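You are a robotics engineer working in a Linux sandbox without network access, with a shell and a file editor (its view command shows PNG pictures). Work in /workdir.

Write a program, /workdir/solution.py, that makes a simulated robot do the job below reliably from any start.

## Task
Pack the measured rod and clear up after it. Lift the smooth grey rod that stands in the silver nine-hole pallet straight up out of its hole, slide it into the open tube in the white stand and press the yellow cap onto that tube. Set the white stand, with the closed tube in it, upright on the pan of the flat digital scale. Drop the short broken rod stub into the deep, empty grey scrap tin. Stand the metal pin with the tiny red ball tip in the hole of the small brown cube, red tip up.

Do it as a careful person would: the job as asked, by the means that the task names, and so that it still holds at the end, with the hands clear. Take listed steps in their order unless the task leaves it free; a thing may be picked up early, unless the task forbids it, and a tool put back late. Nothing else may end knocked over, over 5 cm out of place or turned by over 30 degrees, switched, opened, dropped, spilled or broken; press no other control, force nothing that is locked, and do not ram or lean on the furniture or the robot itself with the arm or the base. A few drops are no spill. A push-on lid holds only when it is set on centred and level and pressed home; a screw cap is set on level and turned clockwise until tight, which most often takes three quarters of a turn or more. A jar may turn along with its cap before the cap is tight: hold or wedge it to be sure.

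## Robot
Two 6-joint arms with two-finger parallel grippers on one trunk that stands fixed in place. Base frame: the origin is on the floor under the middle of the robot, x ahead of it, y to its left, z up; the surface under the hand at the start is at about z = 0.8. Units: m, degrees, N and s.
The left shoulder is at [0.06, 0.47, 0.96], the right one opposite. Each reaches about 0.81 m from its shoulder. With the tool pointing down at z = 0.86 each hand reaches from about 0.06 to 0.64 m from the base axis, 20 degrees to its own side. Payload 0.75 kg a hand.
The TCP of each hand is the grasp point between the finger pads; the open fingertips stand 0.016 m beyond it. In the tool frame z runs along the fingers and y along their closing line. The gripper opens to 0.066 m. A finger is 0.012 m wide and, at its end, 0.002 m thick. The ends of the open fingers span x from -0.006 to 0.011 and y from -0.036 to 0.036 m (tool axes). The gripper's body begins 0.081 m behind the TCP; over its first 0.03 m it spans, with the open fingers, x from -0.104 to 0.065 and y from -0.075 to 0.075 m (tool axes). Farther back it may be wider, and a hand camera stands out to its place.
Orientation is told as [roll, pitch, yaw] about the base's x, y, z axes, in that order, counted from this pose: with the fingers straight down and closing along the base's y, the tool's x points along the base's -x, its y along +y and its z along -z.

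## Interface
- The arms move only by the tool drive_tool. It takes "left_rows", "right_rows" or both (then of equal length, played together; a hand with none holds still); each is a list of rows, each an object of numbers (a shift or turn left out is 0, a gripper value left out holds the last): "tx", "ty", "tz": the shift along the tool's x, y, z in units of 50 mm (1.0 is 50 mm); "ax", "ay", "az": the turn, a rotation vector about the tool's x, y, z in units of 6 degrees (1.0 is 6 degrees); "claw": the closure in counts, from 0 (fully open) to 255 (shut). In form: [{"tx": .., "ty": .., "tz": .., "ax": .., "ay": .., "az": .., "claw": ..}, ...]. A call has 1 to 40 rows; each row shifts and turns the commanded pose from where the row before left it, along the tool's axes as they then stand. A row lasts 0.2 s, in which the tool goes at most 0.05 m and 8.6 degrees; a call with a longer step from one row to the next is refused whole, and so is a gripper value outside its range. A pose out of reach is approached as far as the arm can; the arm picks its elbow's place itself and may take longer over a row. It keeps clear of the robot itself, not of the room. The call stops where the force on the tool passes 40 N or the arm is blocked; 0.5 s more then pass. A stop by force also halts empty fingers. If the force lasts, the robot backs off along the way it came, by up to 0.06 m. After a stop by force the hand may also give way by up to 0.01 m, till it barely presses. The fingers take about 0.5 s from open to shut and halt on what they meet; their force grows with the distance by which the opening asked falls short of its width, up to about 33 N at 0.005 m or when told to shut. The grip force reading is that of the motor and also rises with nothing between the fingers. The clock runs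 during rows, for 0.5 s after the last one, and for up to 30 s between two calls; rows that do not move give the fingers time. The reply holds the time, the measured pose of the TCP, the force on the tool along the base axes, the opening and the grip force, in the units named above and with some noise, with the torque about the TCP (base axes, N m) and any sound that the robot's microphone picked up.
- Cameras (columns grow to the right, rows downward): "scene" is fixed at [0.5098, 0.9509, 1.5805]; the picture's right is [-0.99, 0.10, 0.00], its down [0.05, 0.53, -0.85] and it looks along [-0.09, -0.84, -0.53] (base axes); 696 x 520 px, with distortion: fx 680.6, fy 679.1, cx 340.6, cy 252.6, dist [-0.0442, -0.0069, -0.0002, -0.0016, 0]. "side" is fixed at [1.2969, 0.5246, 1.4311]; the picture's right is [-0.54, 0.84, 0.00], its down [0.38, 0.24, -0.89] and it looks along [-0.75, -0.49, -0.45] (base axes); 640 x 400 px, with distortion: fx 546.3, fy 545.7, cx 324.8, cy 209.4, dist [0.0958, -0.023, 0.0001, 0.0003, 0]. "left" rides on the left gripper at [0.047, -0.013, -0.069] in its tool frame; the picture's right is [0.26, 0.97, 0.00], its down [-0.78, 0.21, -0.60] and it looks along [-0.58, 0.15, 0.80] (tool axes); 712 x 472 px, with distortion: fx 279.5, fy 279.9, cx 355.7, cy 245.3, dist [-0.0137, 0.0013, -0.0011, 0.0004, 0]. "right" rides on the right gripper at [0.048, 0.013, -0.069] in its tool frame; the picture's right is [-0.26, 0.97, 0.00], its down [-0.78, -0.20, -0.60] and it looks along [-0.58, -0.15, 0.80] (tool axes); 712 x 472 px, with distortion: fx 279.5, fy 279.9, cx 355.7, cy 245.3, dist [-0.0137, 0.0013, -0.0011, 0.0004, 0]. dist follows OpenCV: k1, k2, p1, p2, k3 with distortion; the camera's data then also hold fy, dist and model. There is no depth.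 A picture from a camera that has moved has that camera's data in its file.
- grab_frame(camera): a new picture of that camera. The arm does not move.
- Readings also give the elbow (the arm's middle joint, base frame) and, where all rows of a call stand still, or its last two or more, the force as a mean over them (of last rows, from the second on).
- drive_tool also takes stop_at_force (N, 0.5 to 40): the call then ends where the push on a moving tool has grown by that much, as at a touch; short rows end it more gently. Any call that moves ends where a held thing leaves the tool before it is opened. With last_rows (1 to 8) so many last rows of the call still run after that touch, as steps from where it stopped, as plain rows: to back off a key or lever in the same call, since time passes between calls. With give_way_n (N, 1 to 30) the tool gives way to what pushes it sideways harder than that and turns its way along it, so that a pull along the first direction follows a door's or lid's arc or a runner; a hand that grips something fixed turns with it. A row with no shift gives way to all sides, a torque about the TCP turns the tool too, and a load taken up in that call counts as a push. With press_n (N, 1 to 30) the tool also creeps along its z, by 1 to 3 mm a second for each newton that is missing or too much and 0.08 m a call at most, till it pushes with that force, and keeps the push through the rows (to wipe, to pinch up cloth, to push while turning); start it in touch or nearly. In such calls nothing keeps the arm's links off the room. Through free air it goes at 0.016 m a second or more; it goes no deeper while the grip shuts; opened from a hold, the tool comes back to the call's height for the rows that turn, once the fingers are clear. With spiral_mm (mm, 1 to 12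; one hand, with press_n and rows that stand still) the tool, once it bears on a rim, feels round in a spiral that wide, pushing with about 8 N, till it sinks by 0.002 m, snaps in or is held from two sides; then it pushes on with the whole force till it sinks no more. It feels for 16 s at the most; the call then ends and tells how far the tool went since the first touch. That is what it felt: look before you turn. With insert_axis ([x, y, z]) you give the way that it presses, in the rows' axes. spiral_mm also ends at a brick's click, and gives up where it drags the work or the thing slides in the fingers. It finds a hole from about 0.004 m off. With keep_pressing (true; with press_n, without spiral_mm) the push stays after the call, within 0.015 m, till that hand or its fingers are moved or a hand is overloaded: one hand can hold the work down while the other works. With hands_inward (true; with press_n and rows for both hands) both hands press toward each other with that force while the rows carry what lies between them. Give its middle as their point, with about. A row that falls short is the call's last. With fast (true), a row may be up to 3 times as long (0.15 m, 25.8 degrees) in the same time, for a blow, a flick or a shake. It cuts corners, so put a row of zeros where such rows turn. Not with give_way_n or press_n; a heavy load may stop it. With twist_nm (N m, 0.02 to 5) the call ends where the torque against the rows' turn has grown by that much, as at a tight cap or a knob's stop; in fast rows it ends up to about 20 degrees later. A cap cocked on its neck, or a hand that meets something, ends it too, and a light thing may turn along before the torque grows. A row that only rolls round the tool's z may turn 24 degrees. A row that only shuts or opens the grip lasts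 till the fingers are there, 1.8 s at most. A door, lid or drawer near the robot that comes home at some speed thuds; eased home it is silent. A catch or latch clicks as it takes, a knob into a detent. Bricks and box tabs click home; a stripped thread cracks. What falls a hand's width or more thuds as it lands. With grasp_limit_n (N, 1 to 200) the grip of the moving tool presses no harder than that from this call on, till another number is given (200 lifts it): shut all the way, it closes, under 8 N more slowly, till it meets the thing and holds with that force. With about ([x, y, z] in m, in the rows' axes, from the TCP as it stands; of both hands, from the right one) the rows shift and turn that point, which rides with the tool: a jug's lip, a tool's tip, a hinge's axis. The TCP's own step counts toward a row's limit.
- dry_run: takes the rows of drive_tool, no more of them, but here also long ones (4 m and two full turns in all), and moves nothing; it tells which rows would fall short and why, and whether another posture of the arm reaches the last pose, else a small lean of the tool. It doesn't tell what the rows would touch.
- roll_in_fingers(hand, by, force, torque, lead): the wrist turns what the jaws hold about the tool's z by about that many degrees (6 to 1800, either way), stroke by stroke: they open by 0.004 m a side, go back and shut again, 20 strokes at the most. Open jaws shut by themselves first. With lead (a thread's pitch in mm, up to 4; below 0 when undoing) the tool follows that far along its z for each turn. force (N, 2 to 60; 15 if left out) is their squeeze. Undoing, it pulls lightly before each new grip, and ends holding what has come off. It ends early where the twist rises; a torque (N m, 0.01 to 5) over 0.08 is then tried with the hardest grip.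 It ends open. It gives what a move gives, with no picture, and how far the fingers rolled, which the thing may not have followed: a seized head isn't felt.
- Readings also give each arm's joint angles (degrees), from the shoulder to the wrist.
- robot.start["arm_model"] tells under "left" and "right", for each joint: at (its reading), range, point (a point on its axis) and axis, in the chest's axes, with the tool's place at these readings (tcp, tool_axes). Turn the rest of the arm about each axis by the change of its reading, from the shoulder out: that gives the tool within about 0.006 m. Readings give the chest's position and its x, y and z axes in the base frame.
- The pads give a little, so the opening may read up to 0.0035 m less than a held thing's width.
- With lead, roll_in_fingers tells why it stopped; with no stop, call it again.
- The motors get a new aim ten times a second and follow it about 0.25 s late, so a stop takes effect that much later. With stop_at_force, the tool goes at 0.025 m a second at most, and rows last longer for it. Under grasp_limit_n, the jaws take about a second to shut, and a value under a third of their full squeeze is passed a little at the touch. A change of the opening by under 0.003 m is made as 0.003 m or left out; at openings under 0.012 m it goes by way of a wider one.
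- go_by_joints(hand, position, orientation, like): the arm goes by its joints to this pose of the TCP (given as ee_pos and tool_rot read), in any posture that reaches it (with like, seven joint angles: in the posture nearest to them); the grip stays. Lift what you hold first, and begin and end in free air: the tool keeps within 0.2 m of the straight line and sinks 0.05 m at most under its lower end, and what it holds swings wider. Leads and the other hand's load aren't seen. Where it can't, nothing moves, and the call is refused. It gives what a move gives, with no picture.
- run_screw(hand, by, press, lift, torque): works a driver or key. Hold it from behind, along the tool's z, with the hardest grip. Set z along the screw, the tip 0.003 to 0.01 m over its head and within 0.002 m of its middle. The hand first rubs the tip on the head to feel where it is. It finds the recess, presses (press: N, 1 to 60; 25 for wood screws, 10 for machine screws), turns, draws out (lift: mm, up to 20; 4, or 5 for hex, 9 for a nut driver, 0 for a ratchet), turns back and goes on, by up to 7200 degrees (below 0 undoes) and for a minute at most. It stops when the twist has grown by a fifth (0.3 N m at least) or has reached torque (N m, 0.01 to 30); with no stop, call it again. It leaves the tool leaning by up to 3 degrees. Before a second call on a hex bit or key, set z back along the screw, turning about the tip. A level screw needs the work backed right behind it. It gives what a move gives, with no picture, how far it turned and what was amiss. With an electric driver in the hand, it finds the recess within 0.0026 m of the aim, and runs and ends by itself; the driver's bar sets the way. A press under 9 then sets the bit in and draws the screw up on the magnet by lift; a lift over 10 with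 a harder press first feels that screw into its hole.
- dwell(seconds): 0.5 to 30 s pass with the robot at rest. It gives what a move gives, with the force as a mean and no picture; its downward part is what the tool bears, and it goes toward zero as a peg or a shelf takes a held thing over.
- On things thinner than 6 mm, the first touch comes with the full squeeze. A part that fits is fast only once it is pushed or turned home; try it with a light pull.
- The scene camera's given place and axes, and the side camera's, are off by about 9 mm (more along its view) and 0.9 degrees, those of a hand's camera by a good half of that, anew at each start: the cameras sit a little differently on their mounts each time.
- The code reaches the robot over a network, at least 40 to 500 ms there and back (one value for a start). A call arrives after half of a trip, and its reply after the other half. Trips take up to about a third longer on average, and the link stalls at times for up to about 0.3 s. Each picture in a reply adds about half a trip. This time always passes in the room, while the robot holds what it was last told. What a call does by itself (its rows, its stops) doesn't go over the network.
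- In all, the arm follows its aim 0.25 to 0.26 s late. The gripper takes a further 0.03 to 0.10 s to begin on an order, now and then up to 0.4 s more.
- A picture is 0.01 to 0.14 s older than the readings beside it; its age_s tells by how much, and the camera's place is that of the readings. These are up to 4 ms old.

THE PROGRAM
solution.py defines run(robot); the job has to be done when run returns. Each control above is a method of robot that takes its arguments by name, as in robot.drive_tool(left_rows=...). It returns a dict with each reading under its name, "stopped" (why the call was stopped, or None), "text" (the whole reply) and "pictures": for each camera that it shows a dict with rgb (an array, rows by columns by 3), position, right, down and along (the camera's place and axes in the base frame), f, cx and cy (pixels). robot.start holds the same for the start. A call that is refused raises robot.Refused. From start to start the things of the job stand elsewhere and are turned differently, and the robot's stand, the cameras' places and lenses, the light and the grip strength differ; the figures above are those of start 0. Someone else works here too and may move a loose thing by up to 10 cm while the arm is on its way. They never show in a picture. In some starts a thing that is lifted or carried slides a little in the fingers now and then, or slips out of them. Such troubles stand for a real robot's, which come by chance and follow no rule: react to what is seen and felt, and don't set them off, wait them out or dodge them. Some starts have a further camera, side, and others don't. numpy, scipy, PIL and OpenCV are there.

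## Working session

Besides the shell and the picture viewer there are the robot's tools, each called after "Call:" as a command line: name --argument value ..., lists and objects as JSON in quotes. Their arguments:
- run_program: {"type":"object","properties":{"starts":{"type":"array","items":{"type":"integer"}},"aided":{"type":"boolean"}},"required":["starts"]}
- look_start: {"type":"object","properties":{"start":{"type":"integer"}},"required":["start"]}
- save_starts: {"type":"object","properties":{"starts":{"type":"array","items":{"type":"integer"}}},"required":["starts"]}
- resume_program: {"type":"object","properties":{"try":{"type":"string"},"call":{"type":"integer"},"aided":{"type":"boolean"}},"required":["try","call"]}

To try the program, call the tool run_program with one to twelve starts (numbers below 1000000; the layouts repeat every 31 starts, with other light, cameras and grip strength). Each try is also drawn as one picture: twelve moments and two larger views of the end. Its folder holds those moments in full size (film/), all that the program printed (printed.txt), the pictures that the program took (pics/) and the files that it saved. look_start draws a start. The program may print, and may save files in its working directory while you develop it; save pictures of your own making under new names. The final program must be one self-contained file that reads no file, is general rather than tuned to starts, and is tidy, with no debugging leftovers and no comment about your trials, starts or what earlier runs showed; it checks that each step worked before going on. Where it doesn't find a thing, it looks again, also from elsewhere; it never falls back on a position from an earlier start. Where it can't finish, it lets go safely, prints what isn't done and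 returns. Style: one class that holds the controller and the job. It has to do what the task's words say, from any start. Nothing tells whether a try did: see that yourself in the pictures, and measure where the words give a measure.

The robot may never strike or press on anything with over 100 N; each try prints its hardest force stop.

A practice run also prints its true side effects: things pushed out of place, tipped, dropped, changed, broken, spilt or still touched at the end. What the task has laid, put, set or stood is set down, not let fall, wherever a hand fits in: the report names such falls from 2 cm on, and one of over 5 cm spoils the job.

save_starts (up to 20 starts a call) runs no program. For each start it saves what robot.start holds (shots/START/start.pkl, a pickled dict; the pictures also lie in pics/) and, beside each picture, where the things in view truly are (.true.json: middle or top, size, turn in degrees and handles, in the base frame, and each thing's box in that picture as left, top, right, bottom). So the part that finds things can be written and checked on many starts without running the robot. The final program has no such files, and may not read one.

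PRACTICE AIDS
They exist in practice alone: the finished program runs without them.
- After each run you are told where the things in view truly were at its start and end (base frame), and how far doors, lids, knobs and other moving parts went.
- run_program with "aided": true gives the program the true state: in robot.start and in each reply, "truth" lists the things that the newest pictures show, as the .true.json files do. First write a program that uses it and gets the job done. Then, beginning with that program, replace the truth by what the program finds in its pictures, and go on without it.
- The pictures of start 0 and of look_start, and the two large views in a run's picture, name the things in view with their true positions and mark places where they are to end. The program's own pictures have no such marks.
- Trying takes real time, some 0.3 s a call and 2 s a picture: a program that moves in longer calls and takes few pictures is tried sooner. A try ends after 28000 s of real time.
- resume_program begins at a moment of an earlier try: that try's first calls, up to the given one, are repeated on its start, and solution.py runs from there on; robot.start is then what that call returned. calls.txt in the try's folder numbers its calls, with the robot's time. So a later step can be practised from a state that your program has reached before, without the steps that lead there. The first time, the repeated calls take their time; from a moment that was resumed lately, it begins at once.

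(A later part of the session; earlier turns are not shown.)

```bash
cd /workdir && ls . src dev && wc -l src/*.py && cat solution.py && cat dev/build.sh && cat src/10_base.py src/20_shapes.py
```

```text
.:
__pycache__
dev
job.py
pics
runs
shots
solution.py
src
start0

dev:
__pycache__
acc.py
ba.py
build.sh
capt.py
capx.py
crop.py
drops.py
ed.py
err.py
fake.py
fine.py
fit1.py
fit1.txt
fitplay.py
fk
fnd.py
fric.py
fric2.py
fric3.py
fric4.py
grips.py
hand.py
held.py
ih2.py
inhand.py
jl.py
keys.pkl
kin.py
l2.py
land.py
lay.py
layouts.py
lg
m0.png
m1.png
ov.py
pal.py
pics.py
py
rp.py
rp2.py
sheet.py
show.py
slips.py
sv.py
sw.py
sw2.py
sw3.py
sw4.py
t.py
t1.py
t2.py
t3.py
t4.py
t5.py
t6.py
t7.py
t8.py
tq.py
tr.py
trials
troubles.py
vis.py
vis_gamma.py
wrap.py
z.py

src:
10_base.py
20_shapes.py
30_vision.py
40_model.py
50_move.py
60_job.py
90_run.py
  190 src/10_base.py
  160 src/20_shapes.py
  230 src/30_vision.py
  389 src/40_model.py
  335 src/50_move.py
  396 src/60_job.py
    4 src/90_run.py
 1704 total
import sys; sys.path.insert(0,'/workdir/dev')
from wrap import *
def run(robot): main(robot)
#!/bin/sh
cd /workdir && cat src/*.py > job.py && python3 -c "import job"
"""Pack the measured rod and clear up after it.

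The program keeps one model of the bench: a tree of poses (arm bases, joint offsets, hands, cameras
and things) with a common covariance. Every picture of a hand camera corrects that model, by fitting
the outlines of the things to the edges in the picture. So the arms are calibrated while the things
are found, and what a hand holds is measured in the fingers before it is put anywhere.

Lengths are in mm, with z counted from the bench top. Angles are in radians unless marked DEG.
"""
import copy
import itertools
from types import SimpleNamespace as Record

import cv2
import numpy as np
from scipy import fft
from scipy.spatial import ConvexHull, KDTree
from scipy.spatial.transform import Rotation

DEG = np.pi / 180
HANDS = ("right", "left")
BENCH_TOP = np.array([0.0, 0.0, 800.0])
UP = np.array([0.0, 0.0, 1.0])


def first(entry):
    return entry[0]


def require(condition, setback):
    if not condition:
        raise RuntimeError(setback)


# ---------------------------------------------------------------- poses

def frame(rotation, position=(0, 0, 0)):
    pose = np.eye(4)
    pose[:3, :3], pose[:3, 3] = rotation, position
    return pose


def shift(x=0.0, y=0.0, z=0.0):
    return frame(np.eye(3), (x, y, z))


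def turn(x=0.0, y=0.0, z=0.0):
    """The pose that turns by a rotation vector."""
    return frame(cv2.Rodrigues(np.array([x, y, z], float))[0])


def invert(pose):
    return frame(pose[:3, :3].T, -pose[:3, :3].T @ pose[:3, 3])


def carry(pose, points):
    return np.asarray(points) @ pose[:3, :3].T + pose[:3, 3]


def to_step(pose):
    """A pose as six numbers: its shift and its rotation vector."""
    return np.concatenate([pose[:3, 3], Rotation.from_matrix(pose[:3, :3]).as_rotvec()])


def from_step(step):
    return shift(*step[:3]) @ turn(*step[3:])


def adjoint(pose):
    """Takes a small step in a pose's own axes to the same step in its parent's axes."""
    result = np.zeros((6, 6))
    result[:3, :3] = result[3:, 3:] = pose[:3, :3]
    result[:3, 3:] = np.cross(pose[:3, 3], pose[:3, :3].T).T
    return result


def length(vectors):
    return np.linalg.norm(vectors, axis=-1)


def unit(vectors):
    return vectors / (np.linalg.norm(vectors, axis=-1, keepdims=True) + 1e-12)


def direction(start, end):
    return unit((end - start)[:3, 3])


def tilt(pose):
    """The angle between a thing's axis and the vertical."""
    return np.arccos(np.clip(pose[2, 2], -1, 1))


def lies(pose):
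    return abs(pose[2, 2]) < 0.3


def stands(pose):
    return abs(pose[2, 2]) > 0.997


def pointing(heading, lean):
    """A hand that points down, with its fingers swung out by lean toward heading."""
    return turn(z=heading) @ turn(y=np.pi - lean)


def spread(across, up, tip, spin):
    """Standard deviations of a pose, from mm and degrees."""
    return np.array([across, across, up, tip * DEG, tip * DEG, spin * DEG])


def grid(*ticks):
    """All combinations of the ticks, as rows."""
    return np.stack(np.meshgrid(*ticks, indexing="ij"), -1).reshape(-1, len(ticks))


# ---------------------------------------------------------------- arms

JOINT_AXES = np.eye(3)[[2, 1, 1, 2, 1, 2]]
JOINT_LOW = np.array([-120, -60, 38, -110, 14, -168]) * DEG
JOINT_HIGH = np.array([120, 68, 150, 110, 116, 168]) * DEG


def read_pose(reply, hand):
    rotation = Rotation.from_euler("xyz", reply[hand + "_tool_rot"], degrees=True).as_matrix()
    return frame(rotation, 1000 * np.array(reply[hand + "_ee_pos"]) - BENCH_TOP) @ turn(y=np.pi)


def read_camera(shot):
    axes = np.array([shot["right"], shot["down"], shot["along"]]).T
    return frame(Rotation.from_matrix(axes).as_matrix(), 1000 * np.array(shot["position"]) - BENCH_TOP)


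def read_links(start, hand):
    """The shifts that lead to each of an arm's six joints, and from the last one to the TCP."""
    model = start["arm_model"][hand]
    shoulder, elbow, wrist = 1000 * np.array(model["point"])[[1, 3, 5]]
    swing = np.array(model["axis"][0]) * model["at"][0] * DEG
    links = np.zeros((7, 3))
    links[0] = shoulder + 1000 * np.array(start["chest position"]) - BENCH_TOP
    links[2] = (elbow - shoulder) @ (turn(*swing) @ turn(y=model["at"][1] * DEG))[:3, :3] * [1, 0, 1]
    links[3, 2] = length(wrist - elbow)
    links[6, 2] = length(1000 * np.array(model["tcp"]) - wrist)
    return links


def forward(links, joints):
    """The pose of the TCP, and the step that each joint gives it."""
    pose, steps = np.eye(4), []
    for link, axis, angle in zip(links, JOINT_AXES, joints):
        pose = pose @ shift(*link) @ turn(*axis * angle)
        steps.append(adjoint(pose)[:, 3:] @ axis)
    return pose @ shift(*links[6]), np.array(steps).T


def backward(links, pose, least_bend=0.0):
    """The joint angles for a pose of the TCP; the arm is stretched toward one out of reach."""
    x, y, z = pose[:3, 3] - links[6, 2] * pose[:3, 2] - links[0]
    upper, fore, crank = length(links[2]), links[3, 2], np.arctan2(links[2, 0], links[2, 2])
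    stretch = (x * x + y * y + z * z - upper ** 2 - fore ** 2) / (2 * upper * fore)
    bend = np.arccos(np.clip(stretch, -1, np.cos(least_bend)))
    waist, elbow = np.arctan2(y, x), bend + crank
    shoulder = np.arctan2(np.hypot(x, y), z) - np.arctan2(fore * np.sin(bend), upper + fore * np.cos(bend)) - crank
    wrist = turn(y=-shoulder - elbow) @ turn(z=-waist) @ pose
    return np.array([waist, shoulder, elbow, np.arctan2(wrist[1, 2], wrist[0, 2]), tilt(wrist),
                     np.arctan2(wrist[2, 1], -wrist[2, 0])])


def paced(postures):
    """A path of postures, slowed down where the arm is stretched: its friction reads as a large force there."""
    path = []
    for last, joints in zip(postures, postures[1:]):
        pace = max((min(last[2], joints[2]) - 38 * DEG) / 7, 1 * DEG)
        path += list(np.linspace(last, joints, 2 + int(abs(joints[2] - last[2]) / pace))[1:])
    return path


def strain(joints):
    """How awkward a posture is; infinite outside the joints' working range."""
    room = np.minimum(joints - JOINT_LOW, JOINT_HIGH - joints)
    if room.min() < 0:
        return np.inf
    return 3 * np.exp(-room / (8 * DEG)).sum() + joints[3] ** 2 + 0.1 * joints[5] ** 2


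def clumsiness(joints):
    """The same for fine work, which a stretched arm does badly."""
    return strain(joints) + (max(0, 85 - joints[2] / DEG) / 18) ** 2


# ---------------------------------------------------------------- shapes

# A tint weighs red, green and blue so that the inside of an outline comes out above its outside.
ANY = np.zeros(3)
BRIGHT = np.ones(3) / 3
DARK = -BRIGHT
YELLOW = np.array([0.5, 0.5, -1.0])
BROWN = np.array([1.0, 0.0, -1.0])
RED = np.array([1.0, -0.6, -0.4])

PALLET_TOP, PALLET_HOLE_FLOOR, PALLET_PITCH = 64.0, 44.0, 42.0
PALLET_HOLES = [(PALLET_PITCH * i, PALLET_PITCH * j) for i in (-1, 0, 1) for j in (-1, 0, 1)]
STAND_TOP, TUBE_TOP, TUBE_FLOOR = 40.0, 94.2, 9.5
CUBE_TOP, CUBE_FLOOR = 40.0, 8.0
SCALE_TOP, TIN_TOP, TIN_FLOOR = 18.0, 75.5, 4.0
ROD_LENGTH, PIN_LENGTH, STUB_LENGTH = 100.0, 88.0, 30.0
CAP_HEIGHT, CAP_HOME = 28.2, 87.0
PAN = shift(18, 0, SCALE_TOP)


def circle(radius, x=0.0, y=0.0, z=0.0, count=48):
    angles = np.arange(count) * 2 * np.pi / count
    return np.c_[x + radius * np.cos(angles), y + radius * np.sin(angles), np.full(count, z)]


def plate(half_x, half_y, radius, z):
    """A rectangle with round corners."""
    arc = circle(radius, z=z, count=24)
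    corners = [(1, 1), (-1, 1), (-1, -1), (1, -1)]
    return np.vstack([np.roll(arc, -6 * i, 0)[:7] + [x * (half_x - radius), y * (half_y - radius), 0]
                      for i, (x, y) in enumerate(corners)])


def block(half_x, half_y, height, radius):
    """A box with round edges."""
    angles = np.linspace(0, 1.5, 5)
    return np.vstack([plate(half_x - inset, half_y - inset, radius - inset, z)
                      for inset, rise in zip(radius * (1 - np.cos(angles)), radius * (1 - np.sin(angles)))
                      for z in (rise, height - rise)])


def lathe(*profile):
    return np.vstack([circle(radius, z=z) for radius, z in profile])


def face(points, tint, group=0, rim=False, facing=1):
    """A flat outline that faces along the thing's z, against it or (0) all ways; of a rim, only the near side counts.

    Each group of outlines weighs alike in a match.
    """
    return Record(points=points, tint=tint, group=group, above=-np.inf, planes=None, rim=rim, facing=facing)


def solid(points, tint, group=0, above=-np.inf):
    """A convex body, whose silhouette counts from the height above on."""
    normals = np.vstack([circle(1, count=16), UP, -UP])
    return Record(points=points, tint=tint, group=group, above=above, rim=False,
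                  planes=np.c_[normals, (points @ normals.T).max(0)])


def outside(planes, points):
    """About how far points lie outside a convex body."""
    return (planes[:, :3] @ points.T - planes[:, 3:]).max(0)


def shape(top, period, *parts, mouth=0.0, blur=0.3, slack=0.2):
    """A thing with its top face at the height top. It looks the same every period degrees (0: round).

    Its edges are seen within blur pixels and slack mm; polished metal mirrors its surroundings and needs more.
    """
    skin = []
    solids = [part for part in parts if part.planes is not None]
    for part in solids:
        ticks = [np.linspace(low, high, 2 * int((high - low) / 14) + 3)
                 for low, high in zip(part.points.min(0), part.points.max(0))]
        points = grid(*ticks)
        skin.append(points[(np.abs(outside(part.planes, points) + 1) < 2.5) & (length(points[:, :2]) >= mouth)])
    mouths = [solid(lathe((mouth, top - 1), (mouth, top)), ANY)] if mouth else []
    return Record(top=top, period=period, parts=parts, solids=solids, skin=np.vstack(skin), mouths=mouths,
                  blur=blur, slack=slack, width=np.ptp(solids[0].points[:, 1]))


RUBY = solid(lathe(*[(2.8 * np.sin(a), 85.5 - 2.8 * np.cos(a)) for a in np.linspace(0.05, 3.1, 11)]), RED, 1)
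SPARE_HOLES = [face(circle(10.5, x, 0, STAND_TOP), DARK, 1) for x in (-50, 50)]
SHAPES = {
    "pallet": shape(PALLET_TOP, 180,
                    solid(np.vstack([plate(72, 72, 16, z) for z in (10, PALLET_TOP - 1)]), ANY, above=np.inf),
                    face(plate(72, 72, 16, 63.9), BRIGHT),
                    *[face(circle(9.1, x, y, 64.1), DARK, 1) for x, y in PALLET_HOLES],
                    *[face(circle(4.2, x, y, 64), DARK, 1) for x in (-21, 21) for y in (-61, 61)]),
    "scale": shape(SCALE_TOP, 360,
                   solid(np.vstack([plate(109, 84, 19, z) for z in (4, SCALE_TOP - 1)]), ANY, above=np.inf),
                   face(plate(109.1, 84.15, 19, 17.3), BRIGHT),
                   face(circle(9.5, -86.4, -55, 19.1), DARK, 1)),
    "stand": shape(STAND_TOP, 180, solid(block(70, 19.85, STAND_TOP, 2.8), BRIGHT, above=8), *SPARE_HOLES),
    "cube": shape(CUBE_TOP, 90,
                  solid(block(19.75, 19.75, CUBE_TOP, 2.75), BROWN, above=8),
                  face(circle(5.95, z=CUBE_TOP), DARK, 1)),
    "tin": shape(TIN_TOP, 0,
                 solid(lathe((39.8, 0), (42.1, TIN_TOP)), ANY),
                 face(circle(40.1, z=TIN_TOP), DARK, 1), mouth=38),
    "cap": shape(CAP_HEIGHT, 0,
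                 solid(lathe((12.35, 0), (12.35, CAP_HEIGHT - 1), (11.35, CAP_HEIGHT)), YELLOW),
                 face(circle(11.35, z=CAP_HEIGHT), ANY, 1, rim=True),
                 face(circle(9.7), DARK, 1, facing=-1)),
    "tube": shape(TUBE_TOP, 0,
                  solid(lathe((9.5, STAND_TOP), (9.5, TUBE_TOP)), ANY, above=45),
                  face(circle(6.55, z=TUBE_TOP), DARK, 1)),
    "rod": shape(ROD_LENGTH, 0,
                 solid(lathe((5, 0), (5, ROD_LENGTH)), ANY),
                 face(circle(5, z=ROD_LENGTH), BRIGHT, 1, rim=True), blur=0.8),
    "pin": shape(PIN_LENGTH, 0, solid(lathe((5, 0), (5, 70), (1.5, 77)), ANY), RUBY, blur=0.8),
    "stub": shape(STUB_LENGTH, 0,
                  solid(lathe((5.85, 0), (5.85, STUB_LENGTH)), ANY),
                  face(circle(5.85, z=STUB_LENGTH), ANY, 1), blur=0.5),
}
# How things look where they have fallen or been put, by the height of what they rest on. A polished thing on the
# dark bench mirrors it in its flanks, and seems slimmer; the stand is no brighter than the scale.
LOOKS = {
    ("rod", 0): shape(ROD_LENGTH, 0, solid(lathe((3.7, 0), (3.7, ROD_LENGTH)), BRIGHT), blur=0.8, slack=0.8),
    ("pin", 0): shape(PIN_LENGTH, 0, solid(lathe((3.7, 0), (3.7, 70), (1.5, 77)), BRIGHT), RUBY, blur=0.8, slack=0.8),
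    ("stub", 0): shape(STUB_LENGTH, 0, solid(lathe((4.4, 1), (4.4, STUB_LENGTH - 1)), BRIGHT), blur=0.8, slack=0.8),
    ("stub", TIN_FLOOR): shape(STUB_LENGTH, 0, solid(lathe((5.85, 0), (5.85, STUB_LENGTH)), DARK), blur=0.8, slack=0.6),
    ("stand", SCALE_TOP): shape(STAND_TOP, 180, solid(block(70, 19.85, STAND_TOP, 2.8), ANY, above=8), *SPARE_HOLES),
}
# The shank of the held pin mirrors the dark fingers, and stands out against its cone.
HELD_PIN = shape(PIN_LENGTH, 0, SHAPES["pin"].parts[0], solid(RUBY.points, ANY, 1),
                 face(circle(5, z=70), BRIGHT, 3, rim=True, facing=0), blur=0.8, slack=0.3)


def resting(name, rest, floor):
    """The pose of a thing on a level, with its middle over the origin; rest turns it onto the side that is down."""
    lowest = min(carry(rest, SHAPES[name].solids[0].points)[:, 2].min(), 0)
    return shift(*-rest[:2, 2] * SHAPES[name].top / 2, floor - lowest) @ rest


def hull(*sections):
    """A convex body through rectangles (z, x from, x to, y from, y to)."""
    corners = np.array([(x, y, z) for z, *sides in sections for x in sides[:2] for y in sides[2:]], float)
    return Record(points=corners, planes=np.unique(ConvexHull(corners).equations.round(6), axis=0) * [1, 1, 1, -1])


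def carry_planes(pose, planes):
    normals = planes[:, :3] @ pose[:3, :3].T
    return np.c_[normals, planes[:, 3] + normals @ pose[:3, 3]]


FINGER = [hull((16, -4, 8.5, 0, 3), (-33, -14, 20, 2, 21)),
          hull((-33, -14, 20, 2, 21), (-45, -20, 31, 3, 25), (-60, -25, 33, 3, 28), (-81, -25, 33, 3, 28))]
PALM = [hull((-81, -104, 65, -75, 75), (-140, -104, 65, -75, 75), (-220, -45, 45, -45, 45)),
        hull((-66, 38, 62, -30, 30), (-81, 33, 65, -30, 30))]


def fingers(gap):
    """The bodies of both fingers in the tool's axes."""
    sides = [np.diag([1, side, 1, 1]) @ shift(y=gap / 2) for side in (1, -1)]
    return [Record(points=carry(side, body.points), planes=carry_planes(side, body.planes))
            for side in sides for body in FINGER]
```

```bash
cd /workdir && cat src/30_vision.py
```

```text
# ---------------------------------------------------------------- pictures

GAMMA = 2.2
LINEAR = np.linspace(0, 1, 256, dtype=np.float32) ** GAMMA
MATCH = 0.6
FIT_SLACK = np.diag(spread(0.4, 0.4, 0.3, 0.3) ** 2)


def soft(rgb):
    return cv2.GaussianBlur(rgb.astype(np.float32), (0, 0), 1.1)


def slope_right(rgb):
    return cv2.Sobel(soft(rgb), cv2.CV_32F, 1, 0, scale=1 / 8)


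def slope_down(rgb):
    return cv2.Sobel(soft(rgb), cv2.CV_32F, 0, 1, scale=1 / 8)


def linear_light(rgb):
    return cv2.GaussianBlur(cv2.LUT(rgb, LINEAR), (0, 0), 0.6)


def develop(shot):
    """A picture with its grain and its lens."""
    rgb = np.ascontiguousarray(shot["rgb"], np.uint8)
    return Record(rgb=rgb, grain=1.5 + 3 * np.median(np.abs(slope_right(rgb))), size=np.array(rgb.shape[1::-1]),
                  focal=np.array([shot["f"], shot["fy"]]), centre=np.array([shot["cx"], shot["cy"]]),
                  distortion=shot["dist"][:4])


def project(picture, points):
    """The pixels of points given in the camera's axes."""
    x, y = np.moveaxis(points[..., :2] / np.maximum(points[..., 2:], 1), -1, 0)
    k1, k2, p1, p2 = picture.distortion
    square = np.minimum(x * x + y * y, 4)
    gain = 1 + square * (k1 + k2 * square) + 2 * (square < 4) * (p1 * y + p2 * x)
    return np.stack([x * gain + p2 * square, y * gain + p1 * square], -1) * picture.focal + picture.centre


def sample(picture, layer, pixels):
    """A layer (a filter) of a picture at a table of pixels; only the part around them is worked out."""
    flat = np.clip(pixels.reshape(-1, 2), 0, picture.size - 1).astype(np.float32)
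    left, top, width, height = cv2.boundingRect(flat)
    corner = np.maximum([left - 6, top - 6], 0)
    part = layer(picture.rgb[corner[1]:top + height + 7, corner[0]:left + width + 7])
    return cv2.remap(part, (flat - corner.astype(np.float32)).reshape(pixels.shape), None, cv2.INTER_LINEAR)


def crosses(planes, rays):
    """Which of the rays from the origin pass through a convex body."""
    rates = planes[:, :3] @ rays.T + 1e-9
    reach = planes[:, 3:] / rates
    return np.where(rates < 0, reach, 0).max(0, initial=0) < np.where(rates > 0, reach, 1).min(0, initial=1)


def in_sight(picture, points, blockers):
    """Which points lie in the picture and behind no blocker: a convex body, with its mouth if it is hollow."""
    pixels = project(picture, points)
    seen = (points[:, 2] > 20) & (pixels > 4).all(1) & (pixels < picture.size - 5).all(1)
    for body, *mouths in blockers:
        rays = points[seen] - 2 * unit(points[seen])
        seen[seen] = np.any([~crosses(body, rays)] + [crosses(mouth, rays) for mouth in mouths], axis=0)
    return seen


def outline(thing, view, spacing):
    """Marks on a thing's outlines, spacing (an angle) apart, for its pose view in the camera's axes.

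    A mark is a row of point, tangent (both in the thing's axes), tint and group.
    """
    marks = [np.zeros((0, 10))]
    for part in thing.parts:
        seen = carry(view, part.points)
        ahead = seen[:, 2] > 10
        if ahead.mean() < 0.4:
            continue
        if part.planes is not None:
            flat = (1000 * seen[ahead, :2] / seen[ahead, 2:]).astype(np.float32)
            ring = part.points[ahead][cv2.convexHull(flat, returnPoints=False)[:, 0]]
        elif not part.facing:
            ring = part.points[::-1]
        elif -part.facing * view[:3, 2] @ seen[0] * np.ptp(part.points[:, 0]) > 0.7 * spacing * length(seen[0]) ** 2:
            ring = part.points[::-part.facing]
        else:
            continue
        ring = np.vstack([ring, ring[:1]])
        run = np.r_[0, np.cumsum(length(np.diff(unit(carry(view, ring)), axis=0)))]
        count = int(np.clip(run[-1] / spacing, 12, 200))
        stops = (np.arange(count) + 0.5) * run[-1] / count
        points = np.stack([np.interp(stops, run, column) for column in ring.T], 1)
        tangents = unit(np.diff(ring, axis=0)[np.searchsorted(run, stops) - 1])
        rows = np.c_[points, tangents, np.tile([*part.tint, part.group], (count, 1))]
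        if part is thing.parts[0] and thing.width < 30:
            rows[np.abs(tangents[:, 2]) < 0.7, 9] = 2
        near = ((invert(view)[:2, 3] - points[:, :2]) * points[:, :2]).sum(1) > 0
        marks.append(rows[near if part.rim else points[:, 2] >= part.above])
    return np.vstack(marks)


def worth(marks):
    """Weights for marks, such that small groups are not drowned by large ones."""
    groups = marks[:, 9].astype(int)
    weights = 1 / np.sqrt(np.bincount(groups)[groups])
    return weights / weights.sum()


def lay(picture, marks, view):
    """The marks' pixels, their outward normals, and how far a step of the thing moves them along these."""
    points = carry(view, marks[:, :3])
    pixels = project(picture, points)
    along = unit(project(picture, carry(view, marks[:, :3] + 0.01 * marks[:, 3:6])) - pixels)
    normals = along[:, ::-1] * [1, -1]
    across = normals * picture.focal / points[:, 2:]
    pull = np.c_[across, -(across * points[:, :2]).sum(1) / points[:, 2]] @ view[:3, :3]
    return pixels, normals, np.c_[pull, np.cross(marks[:, :3], pull)]


def contrast(marks, falls):
    """The strength of each mark's kind of edge, from the colours' outward falls (mark, place, colour)."""
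    tints = marks[:, None, 6:9]
    return np.where(tints.any(2), (falls * tints).sum(2), np.sqrt((falls ** 2).mean(2)))


def gradients(picture, marks, pixels, normals):
    """The strength of each mark's kind of edge at pixels (mark, place), across the outline and along it."""
    right, down = (sample(picture, slope, pixels) for slope in (slope_right, slope_down))
    x, y = normals.astype(np.float32).T[:, :, None, None]
    return contrast(marks, -right * x - down * y).clip(0), np.abs(contrast(marks, right * y - down * x))


def scan(picture, marks, believed, doubt):
    """Try a grid of poses along the ways in which doubt moves the marks most, and give the best one."""
    marks = marks[::1 + len(marks) // 100]
    pixels, normals, _ = lay(picture, marks, believed)
    ways = np.linalg.cholesky(doubt).T
    moves = 100 * np.array([project(picture, carry(believed @ from_step(way / 100), marks[:, :3])) - pixels
                            for way in ways])
    mixes, sizes, _ = np.linalg.svd(moves.reshape(6, -1) / np.sqrt(len(marks)), full_matrices=False)
    counts = np.minimum((sizes[:3] * [2, 2, 1]).astype(int), [28, 28, 3])
    ticks = [3 * np.arange(-count, count + 1) / max(count, 1) for count in counts]
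    trials = grid(*ticks) @ mixes[:, :3].T
    across, along = gradients(picture, marks, pixels[:, None] + trials @ moves.transpose(1, 0, 2), normals)
    score = worth(marks) @ (across ** 2 / (across ** 2 + 4 * along ** 2 + picture.grain ** 2))
    return believed @ from_step(trials[np.argmax(score * (1 - length(trials) ** 2 / 80))] @ ways)


def edges(picture, marks, pixels, normals, reach):
    """For each mark: how far out its edge lies, how clear it is (0 to 1), and how much brighter inside."""
    ticks = np.arange(-np.ceil(reach) - 1, np.ceil(reach) + 1.1, 0.5)
    lines = pixels[:, None] + ticks[:, None] * normals[:, None]
    beside = (normals[:, ::-1] * [1, -1])[:, None]
    light = sum(sample(picture, linear_light, lines + side * beside) for side in (-1, 0, 1)) / 3
    to_grey = 255 / GAMMA * (light.mean((1, 2), keepdims=True) + 1e-3) ** (1 / GAMMA - 1)
    strength = contrast(marks, (light[:, :-2] - light[:, 2:]) * to_grey)
    inner, middle, outer = strength[:, :-2], strength[:, 1:-1], strength[:, 2:]
    peaks = (middle >= inner) & (middle > outer) & (middle > picture.grain)
    best = (peaks * np.sqrt(np.abs(middle)) * np.exp(-0.8 * (ticks[2:-2] / reach) ** 2)).argmax(1)
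    at = np.arange(len(marks)), best
    found = peaks.any(1)
    offsets = ticks[best + 2] + (inner[at] - outer[at]) / np.minimum(inner[at] - 2 * middle[at] + outer[at], -1e-6) / 4
    within, without = light[:, :-4][at].mean(1), light[:, 4:][at].mean(1)
    return found * offsets, found * np.clip(middle[at] / 15, 0, 1), (within - without) / (within + without + 1e-3)


def fit_outline(picture, thing, marks, view, believed, doubt):
    """Move a thing from the pose view until its marks lie on edges; doubt is the covariance of believed.

    Gives the pose, what the edges alone tell of it (weight and pull), and the share of marks matched.
    A seventh unknown takes up the glare that makes bright things look larger.
    """
    prior = np.zeros((7, 7))
    prior[:6, :6], prior[6, 6] = np.linalg.inv(doubt), 1 / 0.4 ** 2
    slopes = lay(picture, marks, view)[2]
    widest = np.sqrt(((slopes @ doubt) * slopes).sum(1).max())
    trust = min(1, 25 / len(marks)) / thing.blur ** 2
    for reach in np.r_[np.geomspace(np.clip(widest, 3, 7), 2, 4), 2]:
        pixels, normals, slopes = lay(picture, marks, view)
        offsets, clear, glare = edges(picture, marks, pixels, normals, reach)
        slopes = np.c_[slopes, glare]
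        back = np.r_[to_step(invert(view) @ believed), 0]
        step = np.zeros(7)
        for width in (0.6, 0.4, 0.3, 0.3):
            weighted = slopes.T * trust * clear / (1 + ((offsets - slopes @ step) / (width * reach)) ** 2)
            weight, pull = weighted @ slopes, weighted @ offsets
            step = np.linalg.solve(weight + prior, pull + prior @ back)
        last, view = view, view @ from_step(step[:6])
    across, along = gradients(picture, marks, (pixels + offsets[:, None] * normals)[:, None], normals)
    near = np.abs(offsets - slopes @ step) < 0.8 + thing.slack * length(slopes[:, :3])
    groups = marks[:, 9].astype(int)
    counts = np.bincount(groups)
    shares = np.bincount(groups, near & (clear > 0) & (across > 1.5 * along)[:, 0]) / np.maximum(counts, 1)
    leak = weight[:6, 6] / (weight[6, 6] + prior[6, 6])
    surprise = back @ prior @ back
    return Record(view=last, weight=weight[:6, :6] - np.outer(leak, weight[6, :6]), pull=pull[:6] - leak * pull[6],
                  match=np.average(shares, weights=np.minimum(counts, 12)) * (surprise < 40), surprise=surprise)


def edge_map(picture, points, tint):
    """Unexplained edges at a grid of points (camera's axes), as complex numbers that hold twice their direction."""
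    pixels = project(picture, points).astype(np.float32)
    colours = sample(picture, soft, pixels)
    if tint.min() < 0 < tint.max():
        colours = (colours @ tint)[..., None]
    along_x, along_y = np.gradient(colours, axis=(0, 1))
    slopes = along_x + 1j * along_y
    unexplained = cv2.remap(picture.unexplained, pixels, None, cv2.INTER_NEAREST)
    return unexplained * (slopes ** 2).mean(2) / ((np.abs(slopes) ** 2).mean(2) + picture.grain ** 2)


def best_places(fields, layers, cell, marks, yaws):
    """Where marks seen from above best fit the edge maps of their layers: rows of score, cell indices and yaw."""
    size = [fft.next_fast_len(side) for side in fields[0].shape]
    spectra = fft.fft2(np.array(fields, np.complex64), size)
    points, normals = (marks[:, 0] + 1j * marks[:, 1]) / cell, marks[:, 4] - 1j * marks[:, 3]
    best, best_yaw = np.zeros(size, np.float32), np.zeros(size)
    for yaw in yaws:
        turned = np.rint(points * np.exp(1j * yaw))
        template = np.zeros_like(spectra)
        np.add.at(template, (layers, turned.real.astype(int), turned.imag.astype(int)),
                  worth(marks) * (normals * np.exp(1j * yaw)) ** 2)
        score = fft.ifft2((spectra * fft.fft2(template).conj()).sum(0)).real
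        best_yaw[score > best] = yaw
        best = np.maximum(best, score)
    rows, columns = np.nonzero((best == cv2.dilate(best, np.ones((9, 9)))) & (best > 0.05))
    places = np.c_[best[rows, columns], rows, columns, best_yaw[rows, columns]]
    return places[np.argsort(-places[:, 0])[:60]]
```

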